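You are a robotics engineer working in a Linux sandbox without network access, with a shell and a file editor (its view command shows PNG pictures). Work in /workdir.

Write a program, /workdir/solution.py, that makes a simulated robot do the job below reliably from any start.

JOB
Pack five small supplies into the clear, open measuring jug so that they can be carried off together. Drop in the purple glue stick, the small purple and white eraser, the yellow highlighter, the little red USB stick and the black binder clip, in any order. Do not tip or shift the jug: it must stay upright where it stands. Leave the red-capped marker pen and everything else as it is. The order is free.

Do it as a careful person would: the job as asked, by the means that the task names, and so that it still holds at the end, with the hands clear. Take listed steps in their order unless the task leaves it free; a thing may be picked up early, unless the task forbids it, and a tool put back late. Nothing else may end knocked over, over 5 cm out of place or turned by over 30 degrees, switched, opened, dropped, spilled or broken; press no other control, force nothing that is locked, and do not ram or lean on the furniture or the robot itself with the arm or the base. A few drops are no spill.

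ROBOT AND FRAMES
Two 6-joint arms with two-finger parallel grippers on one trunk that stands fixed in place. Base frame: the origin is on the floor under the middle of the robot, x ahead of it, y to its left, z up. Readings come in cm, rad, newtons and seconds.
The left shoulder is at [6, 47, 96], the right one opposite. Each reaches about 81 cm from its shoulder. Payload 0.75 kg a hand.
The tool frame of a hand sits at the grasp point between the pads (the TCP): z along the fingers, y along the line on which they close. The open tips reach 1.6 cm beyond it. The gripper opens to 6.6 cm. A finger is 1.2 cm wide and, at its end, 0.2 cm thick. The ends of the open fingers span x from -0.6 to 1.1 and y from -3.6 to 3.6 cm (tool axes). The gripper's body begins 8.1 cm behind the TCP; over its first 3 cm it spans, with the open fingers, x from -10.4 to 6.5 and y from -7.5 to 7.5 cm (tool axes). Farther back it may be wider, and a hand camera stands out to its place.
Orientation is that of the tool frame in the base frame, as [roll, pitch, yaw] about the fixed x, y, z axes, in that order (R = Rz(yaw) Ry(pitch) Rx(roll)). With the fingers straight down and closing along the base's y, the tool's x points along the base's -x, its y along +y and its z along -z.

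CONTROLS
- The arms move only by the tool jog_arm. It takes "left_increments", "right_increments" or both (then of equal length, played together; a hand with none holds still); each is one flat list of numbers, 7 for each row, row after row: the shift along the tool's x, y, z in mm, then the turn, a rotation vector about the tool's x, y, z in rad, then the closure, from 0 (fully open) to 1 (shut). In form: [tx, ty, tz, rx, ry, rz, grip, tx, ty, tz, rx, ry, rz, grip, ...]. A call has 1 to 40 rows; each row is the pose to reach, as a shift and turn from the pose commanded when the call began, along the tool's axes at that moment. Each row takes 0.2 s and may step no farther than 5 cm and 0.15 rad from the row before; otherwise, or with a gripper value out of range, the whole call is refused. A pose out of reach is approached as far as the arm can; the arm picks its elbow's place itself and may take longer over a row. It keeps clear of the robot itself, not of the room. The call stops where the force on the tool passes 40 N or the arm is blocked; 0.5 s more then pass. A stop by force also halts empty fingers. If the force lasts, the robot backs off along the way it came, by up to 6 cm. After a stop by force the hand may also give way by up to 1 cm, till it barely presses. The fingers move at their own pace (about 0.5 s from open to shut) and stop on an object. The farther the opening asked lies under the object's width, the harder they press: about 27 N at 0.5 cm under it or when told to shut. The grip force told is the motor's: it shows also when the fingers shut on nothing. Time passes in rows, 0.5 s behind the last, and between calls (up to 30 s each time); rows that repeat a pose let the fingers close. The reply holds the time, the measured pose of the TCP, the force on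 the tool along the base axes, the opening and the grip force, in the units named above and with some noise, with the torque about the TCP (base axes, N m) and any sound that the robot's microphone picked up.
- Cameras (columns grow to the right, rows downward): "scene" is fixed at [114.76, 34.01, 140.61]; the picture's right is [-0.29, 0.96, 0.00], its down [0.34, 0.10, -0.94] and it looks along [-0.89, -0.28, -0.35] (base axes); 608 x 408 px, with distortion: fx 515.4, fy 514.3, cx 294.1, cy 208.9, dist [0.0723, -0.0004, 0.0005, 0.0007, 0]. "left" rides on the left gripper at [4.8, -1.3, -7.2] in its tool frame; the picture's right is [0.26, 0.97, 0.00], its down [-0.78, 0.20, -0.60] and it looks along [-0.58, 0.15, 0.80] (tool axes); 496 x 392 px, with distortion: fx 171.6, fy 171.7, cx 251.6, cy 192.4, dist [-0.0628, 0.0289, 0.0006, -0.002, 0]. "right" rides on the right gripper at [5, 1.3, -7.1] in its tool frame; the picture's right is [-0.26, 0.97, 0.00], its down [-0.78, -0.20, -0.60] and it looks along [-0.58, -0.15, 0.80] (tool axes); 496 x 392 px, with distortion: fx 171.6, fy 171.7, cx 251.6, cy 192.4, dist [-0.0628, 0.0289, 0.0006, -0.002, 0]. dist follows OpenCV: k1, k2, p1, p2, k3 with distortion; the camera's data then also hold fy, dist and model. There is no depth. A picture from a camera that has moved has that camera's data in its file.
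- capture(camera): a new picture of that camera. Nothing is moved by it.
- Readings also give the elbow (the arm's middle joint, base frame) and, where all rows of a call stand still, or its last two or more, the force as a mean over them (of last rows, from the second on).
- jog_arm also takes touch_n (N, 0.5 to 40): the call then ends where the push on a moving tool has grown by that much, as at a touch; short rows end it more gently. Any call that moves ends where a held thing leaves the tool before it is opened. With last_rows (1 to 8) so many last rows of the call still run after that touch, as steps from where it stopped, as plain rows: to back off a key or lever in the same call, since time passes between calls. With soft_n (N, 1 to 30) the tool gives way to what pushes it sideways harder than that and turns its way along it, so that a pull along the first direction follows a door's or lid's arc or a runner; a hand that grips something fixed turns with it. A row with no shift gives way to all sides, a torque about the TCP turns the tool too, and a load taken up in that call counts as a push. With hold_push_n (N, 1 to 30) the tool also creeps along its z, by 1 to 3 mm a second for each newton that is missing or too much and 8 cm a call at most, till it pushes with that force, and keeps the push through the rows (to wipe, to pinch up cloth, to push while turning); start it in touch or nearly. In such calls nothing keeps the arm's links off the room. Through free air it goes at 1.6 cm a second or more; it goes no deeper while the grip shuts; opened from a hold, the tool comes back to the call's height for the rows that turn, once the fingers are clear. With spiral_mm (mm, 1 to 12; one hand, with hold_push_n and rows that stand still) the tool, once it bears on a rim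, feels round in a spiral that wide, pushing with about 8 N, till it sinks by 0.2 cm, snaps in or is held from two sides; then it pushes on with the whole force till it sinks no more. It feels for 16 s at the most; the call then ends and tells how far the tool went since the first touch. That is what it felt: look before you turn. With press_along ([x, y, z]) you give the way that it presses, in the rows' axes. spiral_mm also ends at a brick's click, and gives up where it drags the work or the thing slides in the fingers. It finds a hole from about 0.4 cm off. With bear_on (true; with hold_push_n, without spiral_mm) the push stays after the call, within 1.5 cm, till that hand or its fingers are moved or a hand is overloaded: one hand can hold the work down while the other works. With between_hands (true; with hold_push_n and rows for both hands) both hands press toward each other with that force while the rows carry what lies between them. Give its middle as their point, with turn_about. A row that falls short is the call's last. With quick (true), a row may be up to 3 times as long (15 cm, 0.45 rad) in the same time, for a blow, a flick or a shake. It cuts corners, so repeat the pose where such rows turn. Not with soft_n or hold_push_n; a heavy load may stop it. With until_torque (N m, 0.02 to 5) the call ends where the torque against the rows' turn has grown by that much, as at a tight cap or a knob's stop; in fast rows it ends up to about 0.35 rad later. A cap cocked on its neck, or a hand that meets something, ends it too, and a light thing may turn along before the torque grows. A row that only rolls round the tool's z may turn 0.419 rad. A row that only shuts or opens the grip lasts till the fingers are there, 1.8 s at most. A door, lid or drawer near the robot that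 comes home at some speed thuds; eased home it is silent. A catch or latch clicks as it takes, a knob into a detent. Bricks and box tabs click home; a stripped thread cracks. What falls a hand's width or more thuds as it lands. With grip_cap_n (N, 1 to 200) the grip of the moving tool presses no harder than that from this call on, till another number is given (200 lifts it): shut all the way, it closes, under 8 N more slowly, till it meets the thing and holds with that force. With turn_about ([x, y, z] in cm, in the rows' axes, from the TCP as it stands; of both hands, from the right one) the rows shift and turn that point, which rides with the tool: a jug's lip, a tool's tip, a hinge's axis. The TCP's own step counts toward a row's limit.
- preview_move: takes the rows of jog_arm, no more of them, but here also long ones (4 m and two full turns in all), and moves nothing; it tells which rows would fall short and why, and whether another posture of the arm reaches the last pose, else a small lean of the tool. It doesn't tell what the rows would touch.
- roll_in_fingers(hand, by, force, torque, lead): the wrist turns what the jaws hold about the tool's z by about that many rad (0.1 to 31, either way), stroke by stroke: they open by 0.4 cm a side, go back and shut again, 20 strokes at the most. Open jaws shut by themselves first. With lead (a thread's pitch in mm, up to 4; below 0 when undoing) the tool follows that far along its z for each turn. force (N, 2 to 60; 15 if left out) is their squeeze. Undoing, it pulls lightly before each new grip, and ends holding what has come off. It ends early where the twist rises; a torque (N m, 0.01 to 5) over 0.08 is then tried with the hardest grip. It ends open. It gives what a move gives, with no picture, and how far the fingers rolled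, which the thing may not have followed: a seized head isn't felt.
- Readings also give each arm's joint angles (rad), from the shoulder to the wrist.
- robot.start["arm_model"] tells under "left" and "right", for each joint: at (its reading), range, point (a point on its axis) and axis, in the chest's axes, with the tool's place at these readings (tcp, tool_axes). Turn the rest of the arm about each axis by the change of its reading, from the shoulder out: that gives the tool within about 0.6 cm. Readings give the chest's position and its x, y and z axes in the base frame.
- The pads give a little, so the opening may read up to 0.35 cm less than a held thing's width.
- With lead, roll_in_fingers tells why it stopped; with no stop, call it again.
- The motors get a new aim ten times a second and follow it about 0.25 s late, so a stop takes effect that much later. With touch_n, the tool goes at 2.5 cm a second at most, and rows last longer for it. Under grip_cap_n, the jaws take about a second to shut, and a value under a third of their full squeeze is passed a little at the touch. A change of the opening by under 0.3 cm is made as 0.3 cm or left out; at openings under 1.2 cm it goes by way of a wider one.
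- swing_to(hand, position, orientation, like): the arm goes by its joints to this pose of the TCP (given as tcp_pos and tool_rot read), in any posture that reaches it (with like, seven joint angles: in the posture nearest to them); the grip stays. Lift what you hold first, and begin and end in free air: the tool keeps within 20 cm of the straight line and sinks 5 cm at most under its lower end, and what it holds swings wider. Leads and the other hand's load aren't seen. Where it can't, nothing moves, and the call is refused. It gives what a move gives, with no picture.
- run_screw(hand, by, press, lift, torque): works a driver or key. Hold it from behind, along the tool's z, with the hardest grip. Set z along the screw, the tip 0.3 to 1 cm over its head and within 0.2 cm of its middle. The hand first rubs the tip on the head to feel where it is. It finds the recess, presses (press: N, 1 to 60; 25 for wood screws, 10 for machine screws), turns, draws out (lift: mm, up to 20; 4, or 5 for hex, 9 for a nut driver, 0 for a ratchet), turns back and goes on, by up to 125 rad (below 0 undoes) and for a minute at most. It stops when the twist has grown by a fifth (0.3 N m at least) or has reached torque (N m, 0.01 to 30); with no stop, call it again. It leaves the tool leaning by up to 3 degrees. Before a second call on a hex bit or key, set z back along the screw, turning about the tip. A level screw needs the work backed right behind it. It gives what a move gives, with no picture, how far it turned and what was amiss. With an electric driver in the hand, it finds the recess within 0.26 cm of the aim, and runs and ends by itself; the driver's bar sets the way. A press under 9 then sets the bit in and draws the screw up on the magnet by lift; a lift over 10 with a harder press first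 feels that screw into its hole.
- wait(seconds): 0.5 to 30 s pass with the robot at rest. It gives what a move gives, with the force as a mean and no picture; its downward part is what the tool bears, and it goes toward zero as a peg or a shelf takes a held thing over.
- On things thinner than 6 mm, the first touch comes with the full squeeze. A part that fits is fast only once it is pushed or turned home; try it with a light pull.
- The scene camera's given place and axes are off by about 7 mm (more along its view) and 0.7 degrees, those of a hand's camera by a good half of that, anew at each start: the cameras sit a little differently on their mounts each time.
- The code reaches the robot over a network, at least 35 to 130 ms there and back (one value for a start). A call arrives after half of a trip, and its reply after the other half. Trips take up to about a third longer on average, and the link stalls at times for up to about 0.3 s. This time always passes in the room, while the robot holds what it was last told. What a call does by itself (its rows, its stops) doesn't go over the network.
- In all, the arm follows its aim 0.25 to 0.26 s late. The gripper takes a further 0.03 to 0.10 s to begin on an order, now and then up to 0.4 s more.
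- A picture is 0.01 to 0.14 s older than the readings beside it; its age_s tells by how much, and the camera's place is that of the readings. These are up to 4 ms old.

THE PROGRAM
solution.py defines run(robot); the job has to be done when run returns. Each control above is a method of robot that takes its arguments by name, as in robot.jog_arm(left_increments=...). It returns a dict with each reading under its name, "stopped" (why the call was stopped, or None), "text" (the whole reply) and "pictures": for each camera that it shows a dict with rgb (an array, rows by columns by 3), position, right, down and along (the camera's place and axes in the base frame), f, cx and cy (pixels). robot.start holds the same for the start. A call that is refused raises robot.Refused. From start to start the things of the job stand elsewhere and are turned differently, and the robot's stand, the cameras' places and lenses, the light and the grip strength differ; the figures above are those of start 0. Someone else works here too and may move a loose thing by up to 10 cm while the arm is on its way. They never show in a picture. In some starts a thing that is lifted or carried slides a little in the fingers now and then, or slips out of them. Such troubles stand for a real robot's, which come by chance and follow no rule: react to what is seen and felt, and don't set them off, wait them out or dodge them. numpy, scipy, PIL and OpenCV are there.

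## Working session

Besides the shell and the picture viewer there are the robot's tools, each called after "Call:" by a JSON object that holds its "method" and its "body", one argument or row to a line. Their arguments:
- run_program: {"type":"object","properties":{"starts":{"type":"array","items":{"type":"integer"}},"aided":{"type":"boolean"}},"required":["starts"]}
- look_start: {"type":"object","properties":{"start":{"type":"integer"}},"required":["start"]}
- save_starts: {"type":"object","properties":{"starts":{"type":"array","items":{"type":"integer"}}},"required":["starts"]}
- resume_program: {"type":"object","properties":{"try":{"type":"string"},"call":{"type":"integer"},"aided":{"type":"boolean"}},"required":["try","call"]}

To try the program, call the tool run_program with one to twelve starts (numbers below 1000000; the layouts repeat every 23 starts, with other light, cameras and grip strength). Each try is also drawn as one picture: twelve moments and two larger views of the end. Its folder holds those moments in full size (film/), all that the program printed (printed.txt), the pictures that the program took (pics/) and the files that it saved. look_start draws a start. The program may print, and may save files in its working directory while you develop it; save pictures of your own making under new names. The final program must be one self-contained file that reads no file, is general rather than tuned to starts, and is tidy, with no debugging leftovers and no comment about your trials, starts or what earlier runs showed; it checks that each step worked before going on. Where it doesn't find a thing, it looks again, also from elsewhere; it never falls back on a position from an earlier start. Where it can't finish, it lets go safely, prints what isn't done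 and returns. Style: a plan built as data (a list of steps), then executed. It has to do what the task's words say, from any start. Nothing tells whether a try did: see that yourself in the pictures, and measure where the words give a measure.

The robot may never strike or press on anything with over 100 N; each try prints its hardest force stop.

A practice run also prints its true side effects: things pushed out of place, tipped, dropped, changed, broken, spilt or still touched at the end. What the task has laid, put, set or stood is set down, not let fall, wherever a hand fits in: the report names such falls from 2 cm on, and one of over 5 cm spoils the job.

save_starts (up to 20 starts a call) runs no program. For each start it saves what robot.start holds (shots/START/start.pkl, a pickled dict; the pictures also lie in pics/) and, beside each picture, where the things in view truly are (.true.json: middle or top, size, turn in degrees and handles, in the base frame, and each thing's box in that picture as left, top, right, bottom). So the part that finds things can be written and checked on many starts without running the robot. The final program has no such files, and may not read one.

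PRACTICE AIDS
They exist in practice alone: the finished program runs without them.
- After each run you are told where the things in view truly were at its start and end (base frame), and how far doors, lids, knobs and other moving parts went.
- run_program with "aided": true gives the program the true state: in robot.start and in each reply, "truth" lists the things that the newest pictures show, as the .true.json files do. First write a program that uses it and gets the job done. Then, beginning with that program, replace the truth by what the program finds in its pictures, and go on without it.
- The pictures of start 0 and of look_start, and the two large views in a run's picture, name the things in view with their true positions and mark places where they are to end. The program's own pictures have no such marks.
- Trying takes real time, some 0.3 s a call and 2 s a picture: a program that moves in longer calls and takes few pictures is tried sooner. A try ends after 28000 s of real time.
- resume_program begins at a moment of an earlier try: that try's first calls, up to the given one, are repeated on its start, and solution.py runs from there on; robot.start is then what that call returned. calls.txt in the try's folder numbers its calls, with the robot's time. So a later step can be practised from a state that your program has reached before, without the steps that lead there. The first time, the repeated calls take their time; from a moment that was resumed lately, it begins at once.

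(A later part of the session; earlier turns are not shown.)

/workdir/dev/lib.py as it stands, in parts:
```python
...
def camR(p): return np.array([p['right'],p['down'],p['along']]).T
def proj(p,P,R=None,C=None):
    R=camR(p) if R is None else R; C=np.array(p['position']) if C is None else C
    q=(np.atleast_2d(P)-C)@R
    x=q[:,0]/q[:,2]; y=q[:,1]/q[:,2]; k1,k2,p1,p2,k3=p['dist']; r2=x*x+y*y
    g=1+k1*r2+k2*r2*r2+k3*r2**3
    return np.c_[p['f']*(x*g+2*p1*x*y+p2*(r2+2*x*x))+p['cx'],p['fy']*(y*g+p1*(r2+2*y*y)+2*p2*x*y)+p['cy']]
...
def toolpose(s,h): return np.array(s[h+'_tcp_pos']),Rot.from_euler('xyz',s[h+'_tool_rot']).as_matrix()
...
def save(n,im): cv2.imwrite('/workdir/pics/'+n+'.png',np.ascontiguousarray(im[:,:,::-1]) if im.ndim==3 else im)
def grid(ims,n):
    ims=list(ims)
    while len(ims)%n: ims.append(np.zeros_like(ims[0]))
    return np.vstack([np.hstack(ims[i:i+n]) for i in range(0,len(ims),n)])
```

Call:
{"method": "run_program", "body": {
  "starts": [0,1,2,3,4,5,6,7,8,9,10,11],
  "aided": true
}}

```text
start 0: the program ran to its end; ended at 86 s after 83 calls; force stops 0; side effects: none; picture: runs/003_start0/film.png
truly, at the start (base frame, cm): glue stick middle [52.4, 4.6, 89.8], turned -77.0 degrees; measuring jug middle [37.0, 2.2, 92.2], turned 82.0 degrees; eraser middle [35.3, 15.9, 85.6], turned -24.0 degrees; highlighter middle [49.6, -26.7, 85.8], turned 139.0 degrees; usb stick middle [33.3, -14.5, 85.4], turned -41.0 degrees; binder clip middle [39.0, -35.0, 85.8], turned 177.0 degrees; marker pen middle [44.0, 27.0, 85.9], turned 0.0 degrees
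truly, at the end (base frame, cm): glue stick middle [52.4, 4.6, 89.8], turned -77.0 degrees; measuring jug middle [37.0, 2.2, 92.2], turned 82.0 degrees; eraser middle [35.3, 15.9, 85.6], turned -24.0 degrees; highlighter middle [49.6, -26.7, 85.8], turned 139.0 degrees; usb stick middle [33.3, -14.5, 85.4], turned -41.0 degrees; binder clip middle [39.0, -35.0, 85.8], turned 177.0 degrees; marker pen middle [44.0, 27.0, 85.9], turned 0.0 degrees
truly, parts that move: pen case lid turns from 0 (shut) to 100 (open) degrees: -0 at the start, -0 to -0 on the way, -0 at the end; pen case lid turns from 0 (shut) to 100 (open) degrees: -0 at the start, -0 to -0 on the way, -0 at the end; pen case lid turns from 0 (shut) to 100 (open) degrees: -0 at the start, -0 to -0 on the way, -0 at the end

start 1: the program ran to its end; ended at 87 s after 83 calls; force stops 0; side effects: none; picture: runs/003_start1/film.png
truly, at the start (base frame, cm): glue stick middle [54.0, 20.9, 89.8], turned -159.0 degrees; measuring jug middle [41.0, -0.2, 92.2], turned -72.0 degrees; eraser middle [34.3, 24.5, 85.6], turned -83.0 degrees; highlighter middle [47.8, -30.7, 85.8], turned -61.0 degrees; usb stick middle [33.3, -24.2, 85.4], turned 129.0 degrees; binder clip middle [39.3, -22.6, 85.8], turned 177.0 degrees; marker pen middle [44.0, 27.0, 85.9], turned 0.0 degrees
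truly, at the end (base frame, cm): glue stick middle [54.0, 20.9, 89.8], turned -159.0 degrees; measuring jug middle [41.0, -0.2, 92.2], turned -72.0 degrees; eraser middle [34.3, 24.5, 85.6], turned -83.0 degrees; highlighter middle [47.8, -30.7, 85.8], turned -61.0 degrees; usb stick middle [33.3, -24.2, 85.4], turned 129.0 degrees; binder clip middle [39.3, -22.6, 85.8], turned 177.0 degrees; marker pen middle [44.0, 27.0, 85.9], turned 0.0 degrees
truly, parts that move: pen case lid turns from 0 (shut) to 100 (open) degrees: -0 at the start, -0 to -0 on the way, -0 at the end; pen case lid turns from 0 (shut) to 100 (open) degrees: -0 at the start, -0 to -0 on the way, -0 at the end; pen case lid turns from 0 (shut) to 100 (open) degrees: -0 at the start, -0 to -0 on the way, -0 at the end

start 2: the program ran to its end; ended at 87 s after 83 calls; force stops 0; side effects: none; picture: runs/003_start2/film.png
truly, at the start (base frame, cm): glue stick middle [53.9, 25.2, 89.8], turned 132.0 degrees; measuring jug middle [39.2, 3.9, 92.2], turned 176.0 degrees; eraser middle [35.8, 18.0, 85.6], turned -47.0 degrees; highlighter middle [50.6, -22.3, 85.8], turned 54.0 degrees; usb stick middle [39.6, -17.3, 85.4], turned 29.0 degrees; binder clip middle [33.7, -24.3, 85.8], turned 75.0 degrees; marker pen middle [44.0, 32.0, 85.9], turned 0.0 degrees
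truly, at the end (base frame, cm): glue stick middle [53.9, 25.2, 89.8], turned 132.0 degrees; measuring jug middle [39.2, 3.9, 92.2], turned 176.0 degrees; eraser middle [35.8, 18.0, 85.6], turned -47.0 degrees; highlighter middle [50.6, -22.3, 85.8], turned 54.0 degrees; usb stick middle [39.6, -17.3, 85.4], turned 29.0 degrees; binder clip middle [33.7, -24.3, 85.8], turned 75.0 degrees; marker pen middle [44.0, 32.0, 85.9], turned 0.0 degrees
truly, parts that move: pen button slides from 0 (shut) to 5 (open) mm: -0 at the start, -0 to -0 on the way, -0 at the end; pen case lid turns from 0 (shut) to 100 (open) degrees: -0 at the start, -0 to -0 on the way, -0 at the end; pen case lid turns from 0 (shut) to 100 (open) degrees: -0 at the start, -0 to -0 on the way, -0 at the end; pen case lid turns from 0 (shut) to 100 (open) degrees: -0 at the start, -0 to -0 on the way, -0 at the end

start 3: the program ran to its end; ended at 85 s after 83 calls; force stops 0; side effects: none; picture: runs/003_start3/film.png
truly, at the start (base frame, cm): glue stick middle [56.1, 9.4, 89.8], turned -129.0 degrees; measuring jug middle [45.3, -5.4, 92.2], turned 3.0 degrees; eraser middle [55.0, 16.3, 85.6], turned 74.0 degrees; highlighter middle [58.7, -16.0, 85.8], turned -86.0 degrees; usb stick middle [40.2, -18.2, 85.4], turned 97.0 degrees; binder clip middle [41.7, -31.5, 85.8], turned 121.0 degrees; marker pen middle [49.0, 22.0, 85.9], turned 0.0 degrees
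truly, at the end (base frame, cm): glue stick middle [56.1, 9.4, 89.8], turned -129.0 degrees; measuring jug middle [45.3, -5.4, 92.2], turned 3.0 degrees; eraser middle [55.0, 16.3, 85.6], turned 74.0 degrees; highlighter middle [58.7, -16.0, 85.8], turned -86.0 degrees; usb stick middle [40.2, -18.2, 85.4], turned 97.0 degrees; binder clip middle [41.7, -31.5, 85.8], turned 121.0 degrees; marker pen middle [49.0, 22.0, 85.9], turned 0.0 degrees
truly, parts that move: pen case lid turns from 0 (shut) to 100 (open) degrees: -0 at the start, -0 to -0 on the way, -0 at the end

start 4: the program ran to its end; ended at 86 s after 83 calls; force stops 0; side effects: none; picture: runs/003_start4/film.png
truly, at the start (base frame, cm): glue stick middle [43.7, 17.8, 89.8], turned 83.0 degrees; measuring jug middle [42.1, -1.4, 92.2], turned -4.0 degrees; eraser middle [44.2, 11.9, 85.6], turned 97.0 degrees; highlighter middle [48.8, -27.2, 85.8], turned 95.0 degrees; usb stick middle [38.3, -15.7, 85.4], turned 42.0 degrees; binder clip middle [40.4, -22.8, 85.8], turned -15.0 degrees; marker pen middle [44.0, 27.0, 85.9], turned 0.0 degrees
truly, at the end (base frame, cm): glue stick middle [43.7, 17.8, 89.8], turned 83.0 degrees; measuring jug middle [42.1, -1.4, 92.2], turned -4.0 degrees; eraser middle [44.2, 11.9, 85.6], turned 97.0 degrees; highlighter middle [48.8, -27.2, 85.8], turned 95.0 degrees; usb stick middle [38.3, -15.7, 85.4], turned 42.0 degrees; binder clip middle [40.4, -22.8, 85.8], turned -15.0 degrees; marker pen middle [44.0, 27.0, 85.9], turned 0.0 degrees
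truly, parts that move: pen case lid turns from 0 (shut) to 100 (open) degrees: -0 at the start, -0 to -0 on the way, -0 at the end; pen case lid turns from 0 (shut) to 100 (open) degrees: -0 at the start, -0 to -0 on the way, -0 at the end; pen case lid turns from 0 (shut) to 100 (open) degrees: -0 at the start, -0 to -0 on the way, -0 at the end

start 5: the program ran to its end; ended at 81 s after 83 calls; force stops 0; side effects: none; picture: runs/003_start5/film.png
truly, at the start (base frame, cm): glue stick middle [55.1, 15.3, 89.8], turned -168.0 degrees; measuring jug middle [41.0, 3.1, 92.2], turned 164.0 degrees; eraser middle [38.9, 16.5, 85.6], turned 135.0 degrees; highlighter middle [48.6, -10.4, 85.8], turned 162.0 degrees; usb stick middle [38.1, -12.7, 85.4], turned 171.0 degrees; binder clip middle [52.3, -23.4, 85.8], turned 85.0 degrees
truly, at the end (base frame, cm): glue stick middle [55.1, 15.3, 89.8], turned -168.0 degrees; measuring jug middle [41.0, 3.1, 92.2], turned 164.0 degrees; eraser middle [38.9, 16.5, 85.6], turned 135.0 degrees; highlighter middle [48.6, -10.4, 85.8], turned 162.0 degrees; usb stick middle [38.1, -12.7, 85.4], turned 171.0 degrees; binder clip middle [52.3, -23.4, 85.8], turned 85.0 degrees; marker pen middle [44.0, 32.0, 85.9], turned 0.0 degrees
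truly, parts that move: pen case lid turns from 0 (shut) to 100 (open) degrees: -0 at the start, -0 to -0 on the way, -0 at the end; pen case lid turns from 0 (shut) to 100 (open) degrees: -0 at the start, -0 to -0 on the way, -0 at the end; pen case lid turns from 0 (shut) to 100 (open) degrees: -0 at the start, -0 to -0 on the way, -0 at the end

start 6: the program ran to its end; ended at 85 s after 83 calls; force stops 0; side effects: none; picture: runs/003_start6/film.png
truly, at the start (base frame, cm): glue stick middle [56.3, 25.7, 89.8], turned -166.0 degrees; measuring jug middle [45.5, 6.8, 92.2], turned -126.0 degrees; eraser middle [31.5, 21.8, 85.6], turned 94.0 degrees; highlighter middle [43.3, -12.3, 85.8], turned -120.0 degrees; usb stick middle [34.8, -14.7, 85.4], turned 49.0 degrees; binder clip middle [49.3, -30.3, 85.8], turned -10.0 degrees; marker pen middle [44.0, 27.0, 85.9], turned 0.0 degrees
truly, at the end (base frame, cm): glue stick middle [56.3, 25.7, 89.8], turned -166.0 degrees; measuring jug middle [45.5, 6.8, 92.2], turned -126.0 degrees; eraser middle [31.5, 21.8, 85.6], turned 94.0 degrees; highlighter middle [43.3, -12.3, 85.8], turned -120.0 degrees; usb stick middle [34.8, -14.7, 85.4], turned 49.0 degrees; binder clip middle [49.3, -30.3, 85.8], turned -10.0 degrees; marker pen middle [44.0, 27.0, 85.9], turned 0.0 degrees
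truly, parts that move: pen case lid turns from 0 (shut) to 100 (open) degrees: -0 at the start, -0 to -0 on the way, -0 at the end; pen case lid turns from 0 (shut) to 100 (open) degrees: -0 at the start, -0 to -0 on the way, -0 at the end; pen case lid turns from 0 (shut) to 100 (open) degrees: -0 at the start, -0 to -0 on the way, -0 at the end

start 7: the program ran to its end; ended at 81 s after 83 calls; force stops 0; side effects: none; picture: runs/003_start7/film.png
truly, at the start (base frame, cm): glue stick middle [54.5, 3.8, 89.8], turned -113.0 degrees; measuring jug middle [41.0, -7.9, 92.2], turned 2.0 degrees; eraser middle [33.3, 4.5, 85.6], turned -121.0 degrees; highlighter middle [52.4, -37.4, 85.8], turned -59.0 degrees; usb stick middle [46.1, -24.2, 85.4], turned 135.0 degrees; binder clip middle [37.7, -25.6, 85.8], turned -25.0 degrees; marker pen middle [44.0, 22.0, 85.9], turned 0.0 degrees
truly, at the end (base frame, cm): glue stick middle [54.5, 3.8, 89.8], turned -113.0 degrees; measuring jug middle [41.0, -7.9, 92.2], turned 2.0 degrees; eraser middle [33.3, 4.5, 85.6], turned -121.0 degrees; highlighter middle [52.4, -37.4, 85.8], turned -59.0 degrees; usb stick middle [46.1, -24.2, 85.4], turned 135.0 degrees; binder clip middle [37.7, -25.6, 85.8], turned -25.0 degrees; marker pen middle [44.0, 22.0, 85.9], turned 0.0 degrees
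truly, parts that move: pen case lid turns from 0 (shut) to 100 (open) degrees: -0 at the start, -0 to -0 on the way, -0 at the end; pen case lid turns from 0 (shut) to 100 (open) degrees: -0 at the start, -0 to -0 on the way, -0 at the end; pen case lid turns from 0 (shut) to 100 (open) degrees: -0 at the start, -0 to -0 on the way, -0 at the end

start 8: the program ran to its end; ended at 83 s after 83 calls; force stops 0; side effects: none; picture: runs/003_start8/film.png
truly, at the start (base frame, cm): glue stick middle [53.0, 14.2, 89.8], turned 152.0 degrees; measuring jug middle [39.6, 1.6, 92.2], turned -118.0 degrees; eraser middle [33.3, 20.3, 85.6], turned -99.0 degrees; highlighter middle [43.3, -23.7, 85.8], turned -35.0 degrees; usb stick middle [41.3, -13.0, 85.4], turned 179.0 degrees; binder clip middle [40.6, -34.3, 85.8], turned 166.0 degrees; marker pen middle [44.0, 32.0, 85.9], turned 0.0 degrees
truly, at the end (base frame, cm): glue stick middle [53.0, 14.2, 89.8], turned 152.0 degrees; measuring jug middle [39.6, 1.6, 92.2], turned -118.0 degrees; eraser middle [33.3, 20.3, 85.6], turned -99.0 degrees; highlighter middle [43.3, -23.7, 85.8], turned -35.0 degrees; usb stick middle [41.3, -13.0, 85.4], turned 179.0 degrees; binder clip middle [40.6, -34.3, 85.8], turned 166.0 degrees; marker pen middle [44.0, 32.0, 85.9], turned 0.0 degrees
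truly, parts that move: pen button slides from 0 (shut) to 5 (open) mm: -0 at the start, -0 to -0 on the way, -0 at the end; pen case lid turns from 0 (shut) to 100 (open) degrees: -0 at the start, -0 to -0 on the way, -0 at the end; pen case lid turns from 0 (shut) to 100 (open) degrees: -0 at the start, -0 to -0 on the way, -0 at the end; pen case lid turns from 0 (shut) to 100 (open) degrees: -0 at the start, -0 to -0 on the way, -0 at the end

start 9: the program ran to its end; ended at 86 s after 83 calls; force stops 0; side effects: none; picture: runs/003_start9/film.png
truly, at the start (base frame, cm): glue stick middle [34.5, 12.1, 89.8], turned -137.0 degrees; measuring jug middle [41.7, -1.1, 92.2], turned -167.0 degrees; eraser middle [42.8, 21.5, 85.6], turned -95.0 degrees; highlighter middle [48.8, -16.7, 85.8], turned 69.0 degrees; usb stick middle [32.3, -20.4, 85.4], turned -126.0 degrees; binder clip middle [51.5, -28.7, 85.8], turned 32.0 degrees; marker pen middle [44.0, 27.0, 85.9], turned 0.0 degrees
truly, at the end (base frame, cm): glue stick middle [34.5, 12.1, 89.8], turned -137.0 degrees; measuring jug middle [41.7, -1.1, 92.2], turned -167.0 degrees; eraser middle [42.8, 21.5, 85.6], turned -95.0 degrees; highlighter middle [48.8, -16.7, 85.8], turned 69.0 degrees; usb stick middle [32.3, -20.4, 85.4], turned -126.0 degrees; binder clip middle [51.5, -28.7, 85.8], turned 32.0 degrees; marker pen middle [44.0, 27.0, 85.9], turned 0.0 degrees
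truly, parts that move: pen case lid turns from 0 (shut) to 100 (open) degrees: -0 at the start, -0 to -0 on the way, -0 at the end; pen case lid turns from 0 (shut) to 100 (open) degrees: -0 at the start, -0 to -0 on the way, -0 at the end; pen case lid turns from 0 (shut) to 100 (open) degrees: -0 at the start, -0 to -0 on the way, -0 at the end

start 10: the program ran to its end; ended at 88 s after 83 calls; force stops 0; side effects: none; picture: runs/003_start10/film.png
truly, at the start (base frame, cm): glue stick middle [54.2, 17.4, 89.8], turned 115.0 degrees; measuring jug middle [36.7, -9.4, 92.2], turned -3.0 degrees; eraser middle [34.4, 9.2, 85.6], turned -19.0 degrees; highlighter middle [49.8, -33.1, 85.8], turned 52.0 degrees; usb stick middle [51.1, -22.5, 85.4], turned 72.0 degrees; binder clip middle [34.7, -40.2, 85.8], turned -169.0 degrees; marker pen middle [44.0, 22.0, 85.9], turned 0.0 degrees
truly, at the end (base frame, cm): glue stick middle [54.2, 17.4, 89.8], turned 115.0 degrees; measuring jug middle [36.7, -9.4, 92.2], turned -3.0 degrees; eraser middle [34.4, 9.2, 85.6], turned -19.0 degrees; highlighter middle [49.8, -33.1, 85.8], turned 52.0 degrees; usb stick middle [51.1, -22.5, 85.4], turned 72.0 degrees; binder clip middle [34.7, -40.2, 85.8], turned -169.0 degrees; marker pen middle [44.0, 22.0, 85.9], turned 0.0 degrees
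truly, parts that move: pen case lid turns from 0 (shut) to 100 (open) degrees: -0 at the start, -0 to -0 on the way, -0 at the end; pen case lid turns from 0 (shut) to 100 (open) degrees: -0 at the start, -0 to -0 on the way, -0 at the end; pen case lid turns from 0 (shut) to 100 (open) degrees: -0 at the start, -0 to -0 on the way, -0 at the end

start 11: the program ran to its end; ended at 83 s after 83 calls; force stops 0; side effects: none; picture: runs/003_start11/film.png
truly, at the start (base frame, cm): glue stick middle [59.0, 19.9, 89.8], turned 39.0 degrees; measuring jug middle [51.6, -3.6, 92.2], turned -178.0 degrees; eraser middle [45.5, 7.4, 85.6], turned 173.0 degrees; highlighter middle [57.0, -17.4, 85.8], turned 114.0 degrees; usb stick middle [39.8, -14.7, 85.4], turned 118.0 degrees; binder clip middle [49.7, -34.9, 85.8], turned -141.0 degrees; marker pen middle [49.0, 22.0, 85.9], turned 0.0 degrees
truly, at the end (base frame, cm): glue stick middle [59.0, 19.9, 89.8], turned 39.0 degrees; measuring jug middle [51.6, -3.6, 92.2], turned -178.0 degrees; eraser middle [45.5, 7.4, 85.6], turned 173.0 degrees; highlighter middle [57.0, -17.4, 85.8], turned 114.0 degrees; usb stick middle [39.8, -14.7, 85.4], turned 118.0 degrees; binder clip middle [49.7, -34.9, 85.8], turned -141.0 degrees; marker pen middle [49.0, 22.0, 85.9], turned 0.0 degrees
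truly, parts that move: pen case lid turns from 0 (shut) to 100 (open) degrees: -0 at the start, -0 to -0 on the way, -0 at the end; pen button slides from 0 (shut) to 5 (open) mm: -0 at the start, -0 to -0 on the way, -0 at the end; pen case lid turns from 0 (shut) to 100 (open) degrees: -0 at the start, -0 to -0 on the way, -0 at the end; pen case lid turns from 0 (shut) to 100 (open) degrees: -0 at the start, -0 to -0 on the way, -0 at the end
```

```bash
cd /workdir/dev; cat >> lib.py <<'E'
def views(i,h,run='003'):
    Lg=pickle.load(open(f'/workdir/runs/{run}_start{i}/log.pkl','rb'))
    V=[(Lg[0]['pictures'][h],Lg[0])]+[(o['pictures'][h],o['prev']) for o in Lg[1:] if h in o['pictures']]
    T={}
    for o in Lg:
        for t in o['truth']: T.setdefault(t['name'],t)
    return V,T,Lg[0]
E
cat > t2.py <<'E'
from lib import *
ims=[]
for i in range(12):
  for h,k in (('right',4),('right',8),('left',3),('left',9)):
    V,T,_=views(i,h); p=V[k][0]
    u=proj(p,np.array(T['measuring jug']['centre']))[0]
    ims.append(cv2.getRectSubPix(p['rgb'],(230,200),(float(np.clip(u[0],115,380)),float(max(u[1],100)))))
save('z',grid(ims,8))
E
python3 t2.py
```

```text
(no output)
```

View /workdir/pics/z.png

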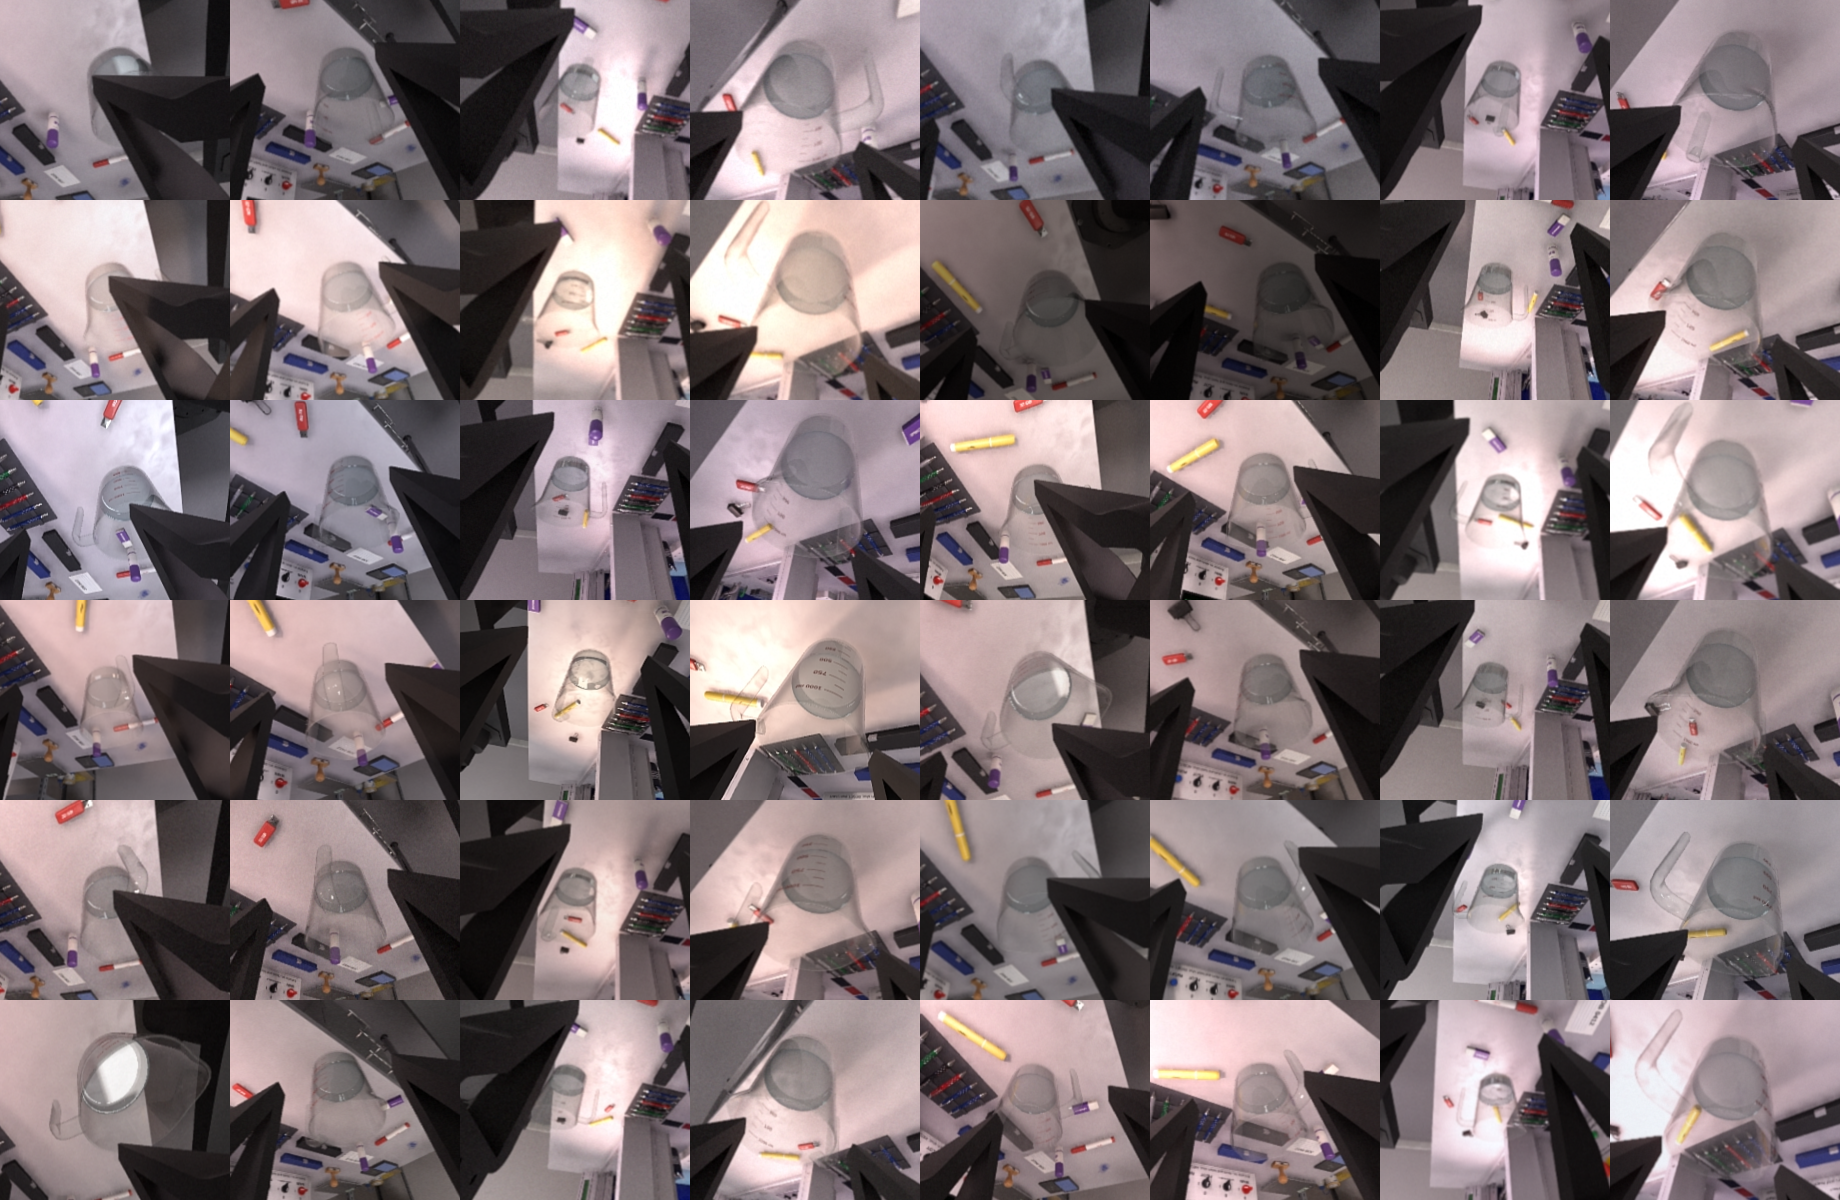

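```bash
cd /workdir/dev; cat > fing.py <<'E'
from lib import *
from scipy.ndimage import map_coordinates as mc
D=[]
for i in range(12):
  for h in('left','right'):
    V,T,_=views(i,h)
    G=[np.log(cv2.cvtColor(p['rgb'],cv2.COLOR_RGB2GRAY)+8.) for p,s in V]
    ms=[];Rs=[]
    for p,s in V:
        P,R=toolpose(s,h); ms.append(R.T@(p['position']-P)); Rs.append(R.T@camR(p))
    m=np.mean(ms,0); Rm=Rot.from_matrix(Rs).mean().as_matrix()
    ims=[(np.mean([cv2.cvtColor(p['rgb'],cv2.COLOR_RGB2GRAY) for p,s in V[:12]],0),6.6)]+[(np.exp(G[k]),V[k][1][h+'_grip_width']) for k in(12,)]
    D.append(dict(i=i,h=h,p=V[0][0],m=m,R=Rm,ims=ims))
def model(g,w):
    xt,xa,ya,xd,yo,xt2=g; S=[]
    for s in(-1,1):
        y=w/2+yo
        pl=np.array([[xa,s*(y+ya),-1.5],[xt,s*(y+0.1),1.6],[-xt2,s*y,1.6],[xd,s*y,-4.5]])
        for k,(a,b,n) in enumerate(((pl[0],pl[1],10),(pl[1]-[0,s*.1,0],pl[2],5),(pl[2],pl[3],14))):
            t=np.linspace(.2,.8,n)[:,None] if k==1 else np.linspace(.08,.92,n)[:,None]
            S.append((a+(b-a)*t,np.tile(s*(b-a)/np.linalg.norm(b-a),(n,1))))
    return np.vstack([a for a,b in S]),np.vstack([b for a,b in S])
def pn(d,g,w,off,rot=np.zeros(3)):
    X,Tn=model(g,w); R=Rot.from_rotvec(rot).as_matrix()@d['R']
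    u=proj(d['p'],X,R,d['m']+off); t=proj(d['p'],X+.01*Tn,R,d['m']+off)-u; t/=np.linalg.norm(t,axis=1)[:,None]
    return u,np.c_[-t[:,1],t[:,0]]
samp=lambda I,u: mc(I,[u[...,1],u[...,0]],order=1,mode='nearest')
g=np.array([.5,1.5,1.2,-2.5,0,.5])
X=np.zeros((len(D),6))
for k,d in enumerate(D):
    I=d['ims'][0][0]; best=None
    Xm,Tn=model(g,6.6); u0,n0=pn(d,g,6.6,np.zeros(3))
    a=np.arange(-1.4,1.41,.14); O=np.array(np.meshgrid(a,a,a)).reshape(3,-1).T
    u=proj(d['p'],(Xm[None]-O[:,None]).reshape(-1,3),d['R'],d['m']).reshape(len(O),-1,2)
    Ib=np.log(cv2.GaussianBlur(I,(0,0),1.5)+5)
    sc=np.tanh(samp(Ib,u+3*n0)-samp(Ib,u-3*n0)).mean(1); X[k,:3]=O[sc.argmax()]
for it in range(4):
    obs=[]
    for k,d in enumerate(D):
        for j,(I,w) in enumerate(d['ims']):
            u,n=pn(d,g,w,X[k,:3],X[k,3:]); t=np.arange(-5,5.01,.1) if it<2 else np.arange(-2,2.01,.1)
            Ib=cv2.GaussianBlur(I,(0,0),.8)
            pr=samp(Ib,u[:,None]+n[:,None]*(t[:,None]+.8))-samp(Ib,u[:,None]+n[:,None]*(t[:,None]-.8))
            obs.append((k,w,u+n*t[pr.argmax(1)][:,None],n))
    def res(x):
        g=x[:6]; X=x[6:].reshape(-1,6)
        r=[((pn(D[k],g,w,X[k,:3],X[k,3:])[0]-u)*n).sum(1)/.4 for k,w,u,n in obs]
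        r=np.concatenate(r); r=np.sign(r)*np.sqrt(2*np.log1p(r*r/2))
        return np.r_[r,(X/[.4,.4,.4,.005,.005,.005]).ravel(),(g[0]-g[5])*100]
    o=least_squares(res,np.r_[g,X.ravel()],x_scale='jac',max_nfev=8); g=o.x[:6]; X=o.x[6:].reshape(-1,6)
    print(g,np.median(abs(o.fun))*.4)
for d,x in zip(D,X): print(d['i'],d['h'],d['m'],x[:3],np.degrees(x[3:]),x[:3]@d['R'])
print(X.mean(0),X.std(0))
pickle.dump({(d['i'],d['h']):(d['m']+x[:3],Rot.from_rotvec(x[3:]).as_matrix()@d['R']) for d,x in zip(D,X)},open('mounts.pkl','wb'))
E
time python3 fing.py
```

```text
[ 0.45  1.03  1.57 -1.77  0.1   0.45] 0.353462815052966
[ 0.54  1.38  0.81 -1.35  0.15  0.54] 0.2389934178903563
[ 0.54  1.37  0.86 -1.39  0.17  0.54] 0.21073633034387684
[ 0.54  1.37  0.87 -1.38  0.17  0.54] 0.20760510674218918
0 left [ 4.81 -1.28 -7.25] [-0.54  0.12 -0.43] [ 0.96 -0.61  0.23] [-0.02  0.7  -0.02]
0 right [ 4.99  1.4  -7.12] [-0.78 -0.17 -0.64] [-1.55 -0.51 -0.07] [ 0.03  1.02 -0.04]
1 left [ 4.83 -1.29 -7.25] [-0.47  0.   -0.3 ] [ 1.46 -0.47  0.26] [-0.12  0.55  0.03]
1 right [ 4.77  1.26 -7.25] [-0.06 -0.46 -0.14] [-0.4   0.18  0.09] [-0.43  0.23 -0.01]
2 left [ 4.82 -1.27 -7.26] [-0.    0.21 -0.68] [0.59 0.09 0.39] [ 0.2   0.45 -0.51]
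2 right [ 4.85  1.34 -7.27] [ 0.3  -0.46 -1.31] [-0.83  0.09  0.09] [-0.52  0.64 -1.15]
3 left [ 4.85 -1.27 -7.26] [-0.04  0.12 -0.74] [ 0.93 -0.18  0.53] [ 0.11  0.5  -0.55]
3 right [ 4.85  1.21 -7.28] [ 0.01 -0.5  -0.51] [-0.57  0.4  -0.24] [-0.49  0.4  -0.34]
4 left [ 4.84 -1.28 -7.25] [ 0.04  0.09 -0.2 ] [1.16 0.36 0.62] [ 0.09  0.1  -0.17]
4 right [ 4.83  1.22 -7.27] [ 0.75 -0.22 -1.06] [-1.09  0.58 -0.45] [-0.41  0.1  -1.25]
5 left [ 4.81 -1.28 -7.25] [ 0.05  0.43 -0.57] [ 0.46 -0.17 -0.07] [ 0.43  0.39 -0.42]
5 right [ 4.77  1.34 -7.22] [ 0.56 -0.29 -1.38] [-0.96  0.17 -0.48] [-0.43  0.45 -1.38]
6 left [ 4.82 -1.3  -7.26] [-0.18  0.36 -0.07] [ 0.8  -0.29  0.21] [0.3  0.25 0.1 ]
6 right [ 4.76  1.3  -7.25] [-0.09 -0.14 -0.29] [-0.67 -0.24 -0.38] [-0.11  0.27 -0.16]
7 left [ 4.81 -1.27 -7.25] [ 0.3   0.41 -0.63] [0.77 0.01 0.38] [ 0.48  0.22 -0.61]
7 right [ 4.88  1.34 -7.29] [-0.22  0.09 -0.67] [-1.3  -0.39 -0.46] [ 0.14  0.55 -0.43]
8 left [ 4.84 -1.28 -7.26] [ 0.12 -0.18 -0.31] [ 1.88 -0.11  0.71] [-0.14  0.05 -0.35]
8 right [ 4.86  1.21 -7.27] [-0.14 -0.06  0.35] [-1.11 -0.07 -0.52] [-0.02 -0.09  0.37]
9 left [ 4.83 -1.27 -7.26] [ 0.37 -0.1  -1.2 ] [1.31 0.3  0.22] [ 0.    0.41 -1.19]
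9 right [ 4.9   1.29 -7.26] [-0.81 -0.12 -0.33] [-0.92 -0.76  0.04] [0.09 0.85 0.23]
10 left [ 4.84 -1.29 -7.25] [ 0.4   0.1  -0.92] [1.15 0.4  0.33] [ 0.2   0.26 -0.96]
10 right [ 4.78  1.25 -7.26] [ 0.06 -0.36 -0.57] [-0.99 -0.03 -0.11] [-0.37  0.36 -0.44]
11 left [ 4.83 -1.28 -7.26] [0.22 0.69 0.01] [0.49 0.36 0.08] [ 0.73 -0.03 -0.01]
11 right [ 4.78  1.27 -7.25] [ 0.41 -0.39 -0.57] [-0.97  0.18  0.09] [-0.49  0.1  -0.63]
[ 0.01 -0.03 -0.55  0.   -0.    0.  ] [0.38 0.31 0.41 0.02 0.01 0.01]
real	0m40.447s
user	0m45.222s
sys	0m0.263s
```

```bash
cd /workdir/dev; cat >> fing.py <<'E'
ims=[]
for k in (1,9):
  d=D[k]
  for I,w in d['ims']:
    im=cv2.cvtColor(cv2.resize((255*(I/200).clip(0,1)**.5).astype('u1'),None,fx=3,fy=3,interpolation=cv2.INTER_CUBIC),cv2.COLOR_GRAY2RGB)
    for a in pn(d,g,w,X[k,:3],X[k,3:])[0]: cv2.circle(im,tuple((a*3+1).round().astype(int)),2,(255,0,0),-1)
    ims.append(im[360:1060,300:1200])
save('z',grid(ims,2))
E
python3 fing.py >/dev/null
```

```text
(no output)
```

View /workdir/pics/z.png

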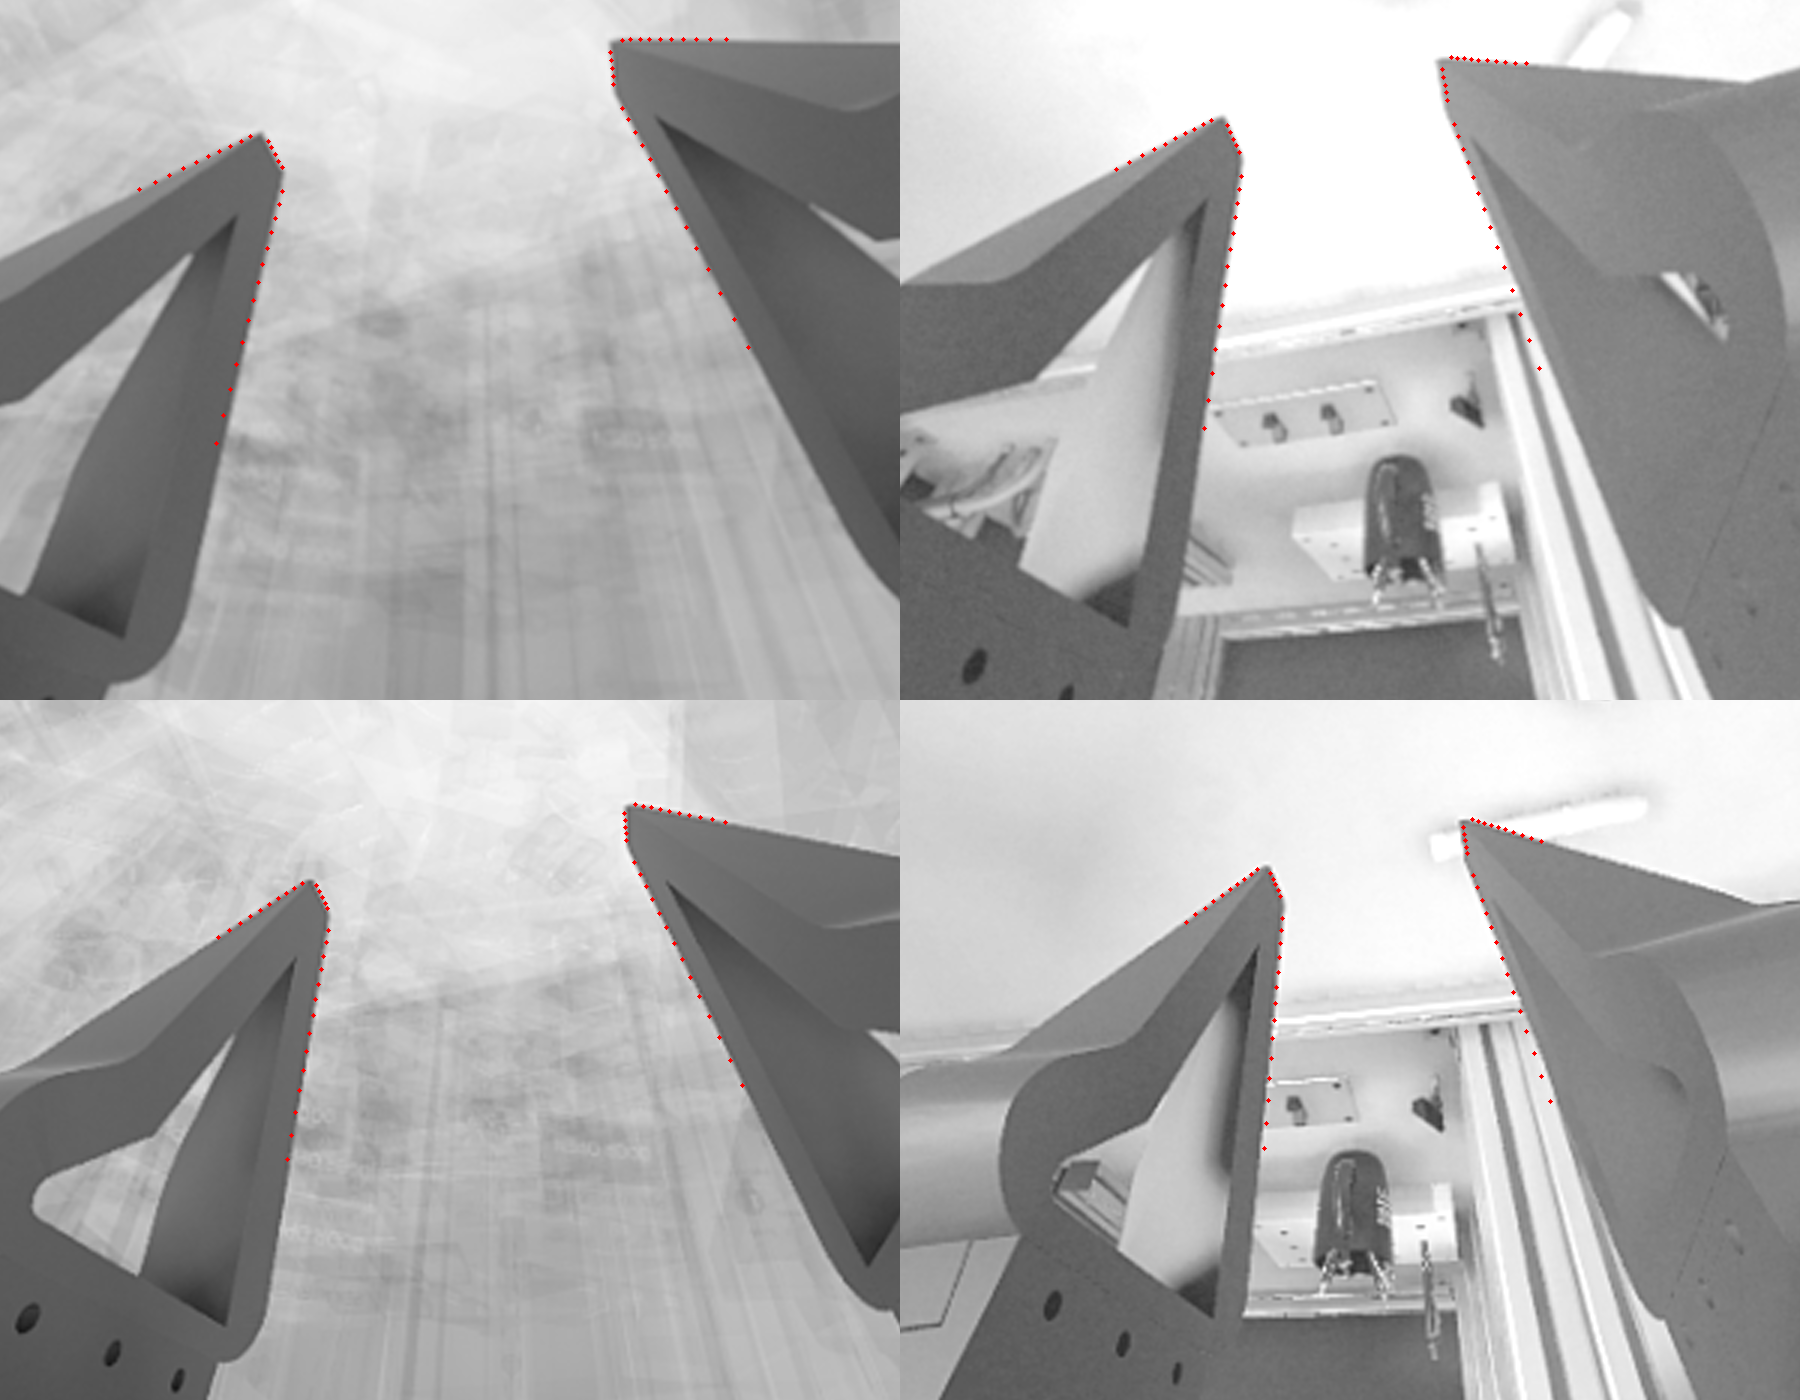

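```bash
cd /workdir/dev; sed -i 's/xt,xa,ya,xd,yo,xt2=g; S=\[\]/xt,xa,ya,xd,yo,yd=g; xt2=xt; S=[]/; s/\[xd,s\*y,-4.5\]/[xd,s*(y+yd),-4.5]/; s/g=np.array(\[.5,1.5,1.2,-2.5,0,.5\])/g=np.array([.5,1.4,.9,-2.2,0.1,.2])/; s/,(g\[0\]-g\[5\])\*100\]/]/; s/for it in range(4)/for it in range(5)/; s/if it<2 else/if it<3 else/' fing.py; python3 fing.py | tail -32
```

```text
[ 0.49  1.13  1.45 -2.63  0.02  0.57] 0.12556648575601273
[ 0.5   1.09  1.56 -2.67  0.01  0.59] 0.11119914428940512
[ 0.5   1.1   1.54 -2.66  0.01  0.59] 0.10715772498692533
[ 0.5   1.09  1.55 -2.66  0.01  0.59] 0.10435259461213296
[ 0.5   1.1   1.54 -2.66  0.01  0.59] 0.10299457087462534
0 left [ 4.81 -1.28 -7.25] [-0.88 -0.05  0.01] [-0.2  -0.03 -0.02] [-0.28  0.66  0.51]
0 right [ 4.99  1.4  -7.12] [-1.14  0.03 -0.2 ] [-0.29  0.23  0.33] [0.32 1.   0.5 ]
1 left [ 4.83 -1.29 -7.25] [-0.78 -0.2   0.15] [ 0.16 -0.06 -0.07] [-0.39  0.47  0.55]
1 right [ 4.77  1.26 -7.25] [-0.32 -0.37  0.31] [0.26 0.25 0.26] [-0.27  0.14  0.49]
2 left [ 4.82 -1.27 -7.26] [-0.26  0.02 -0.19] [-0.56  0.05  0.06] [-0.05  0.32  0.01]
2 right [ 4.85  1.34 -7.27] [ 0.03 -0.26 -0.8 ] [0.28 0.1  0.43] [-0.26  0.51 -0.62]
3 left [ 4.85 -1.27 -7.26] [-0.3  -0.07 -0.26] [-0.23 -0.18  0.17] [-0.15  0.37 -0.04]
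3 right [ 4.85  1.21 -7.28] [-0.27 -0.41 -0.04] [ 0.02  0.49 -0.08] [-0.32  0.32  0.18]
4 left [ 4.84 -1.28 -7.25] [-0.21 -0.13  0.31] [-0.19  0.24  0.18] [-0.18 -0.04  0.35]
4 right [ 4.83  1.22 -7.27] [ 0.54  0.03 -0.52] [0.22 0.14 0.08] [-0.11 -0.12 -0.73]
5 left [ 4.81 -1.28 -7.25] [-0.2   0.3  -0.09] [-0.34 -0.19 -0.29] [0.24 0.27 0.09]
5 right [ 4.77  1.34 -7.22] [ 0.34 -0.08 -0.84] [ 0.23 -0.18 -0.13] [-0.17  0.25 -0.86]
6 left [ 4.82 -1.3  -7.26] [-0.45  0.25  0.4 ] [ 0.09 -0.19  0.04] [0.13 0.16 0.62]
6 right [ 4.76  1.3  -7.25] [-0.37  0.    0.18] [ 0.28 -0.12 -0.16] [0.1  0.18 0.36]
7 left [ 4.81 -1.27 -7.25] [ 0.05  0.23 -0.13] [-0.27 -0.07  0.01] [ 0.23  0.09 -0.1 ]
7 right [ 4.88  1.34 -7.29] [-0.5   0.36 -0.17] [ 0.32 -0.31 -0.  ] [0.48 0.42 0.1 ]
8 left [ 4.84 -1.28 -7.26] [-0.14 -0.47  0.23] [ 0.15 -0.3   0.09] [-0.49 -0.13  0.19]
8 right [ 4.86  1.21 -7.27] [-0.39  0.13  0.84] [ 0.11 -0.17 -0.15] [ 0.22 -0.22  0.88]
9 left [ 4.83 -1.27 -7.26] [ 0.13 -0.36 -0.64] [-0.2   0.03 -0.22] [-0.31  0.21 -0.65]
9 right [ 4.9   1.29 -7.26] [-1.17  0.06  0.12] [ 0.3  -0.03  0.31] [0.35 0.82 0.76]
10 left [ 4.84 -1.29 -7.25] [ 0.17 -0.16 -0.39] [-0.28  0.1  -0.19] [-0.11  0.07 -0.43]
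10 right [ 4.78  1.25 -7.26] [-0.18 -0.23 -0.09] [-0.17 -0.14  0.13] [-0.18  0.24  0.07]
11 left [ 4.83 -1.28 -7.26] [-0.01  0.64  0.49] [ 0.14  0.13 -0.05] [ 0.61 -0.15  0.5 ]
11 right [ 4.78  1.27 -7.25] [ 0.2  -0.25 -0.05] [-0.14 -0.22  0.35] [-0.3  -0.07 -0.12]
[-0.25 -0.04 -0.06 -0.   -0.    0.  ] [0.42 0.26 0.39 0.   0.   0.  ]
```

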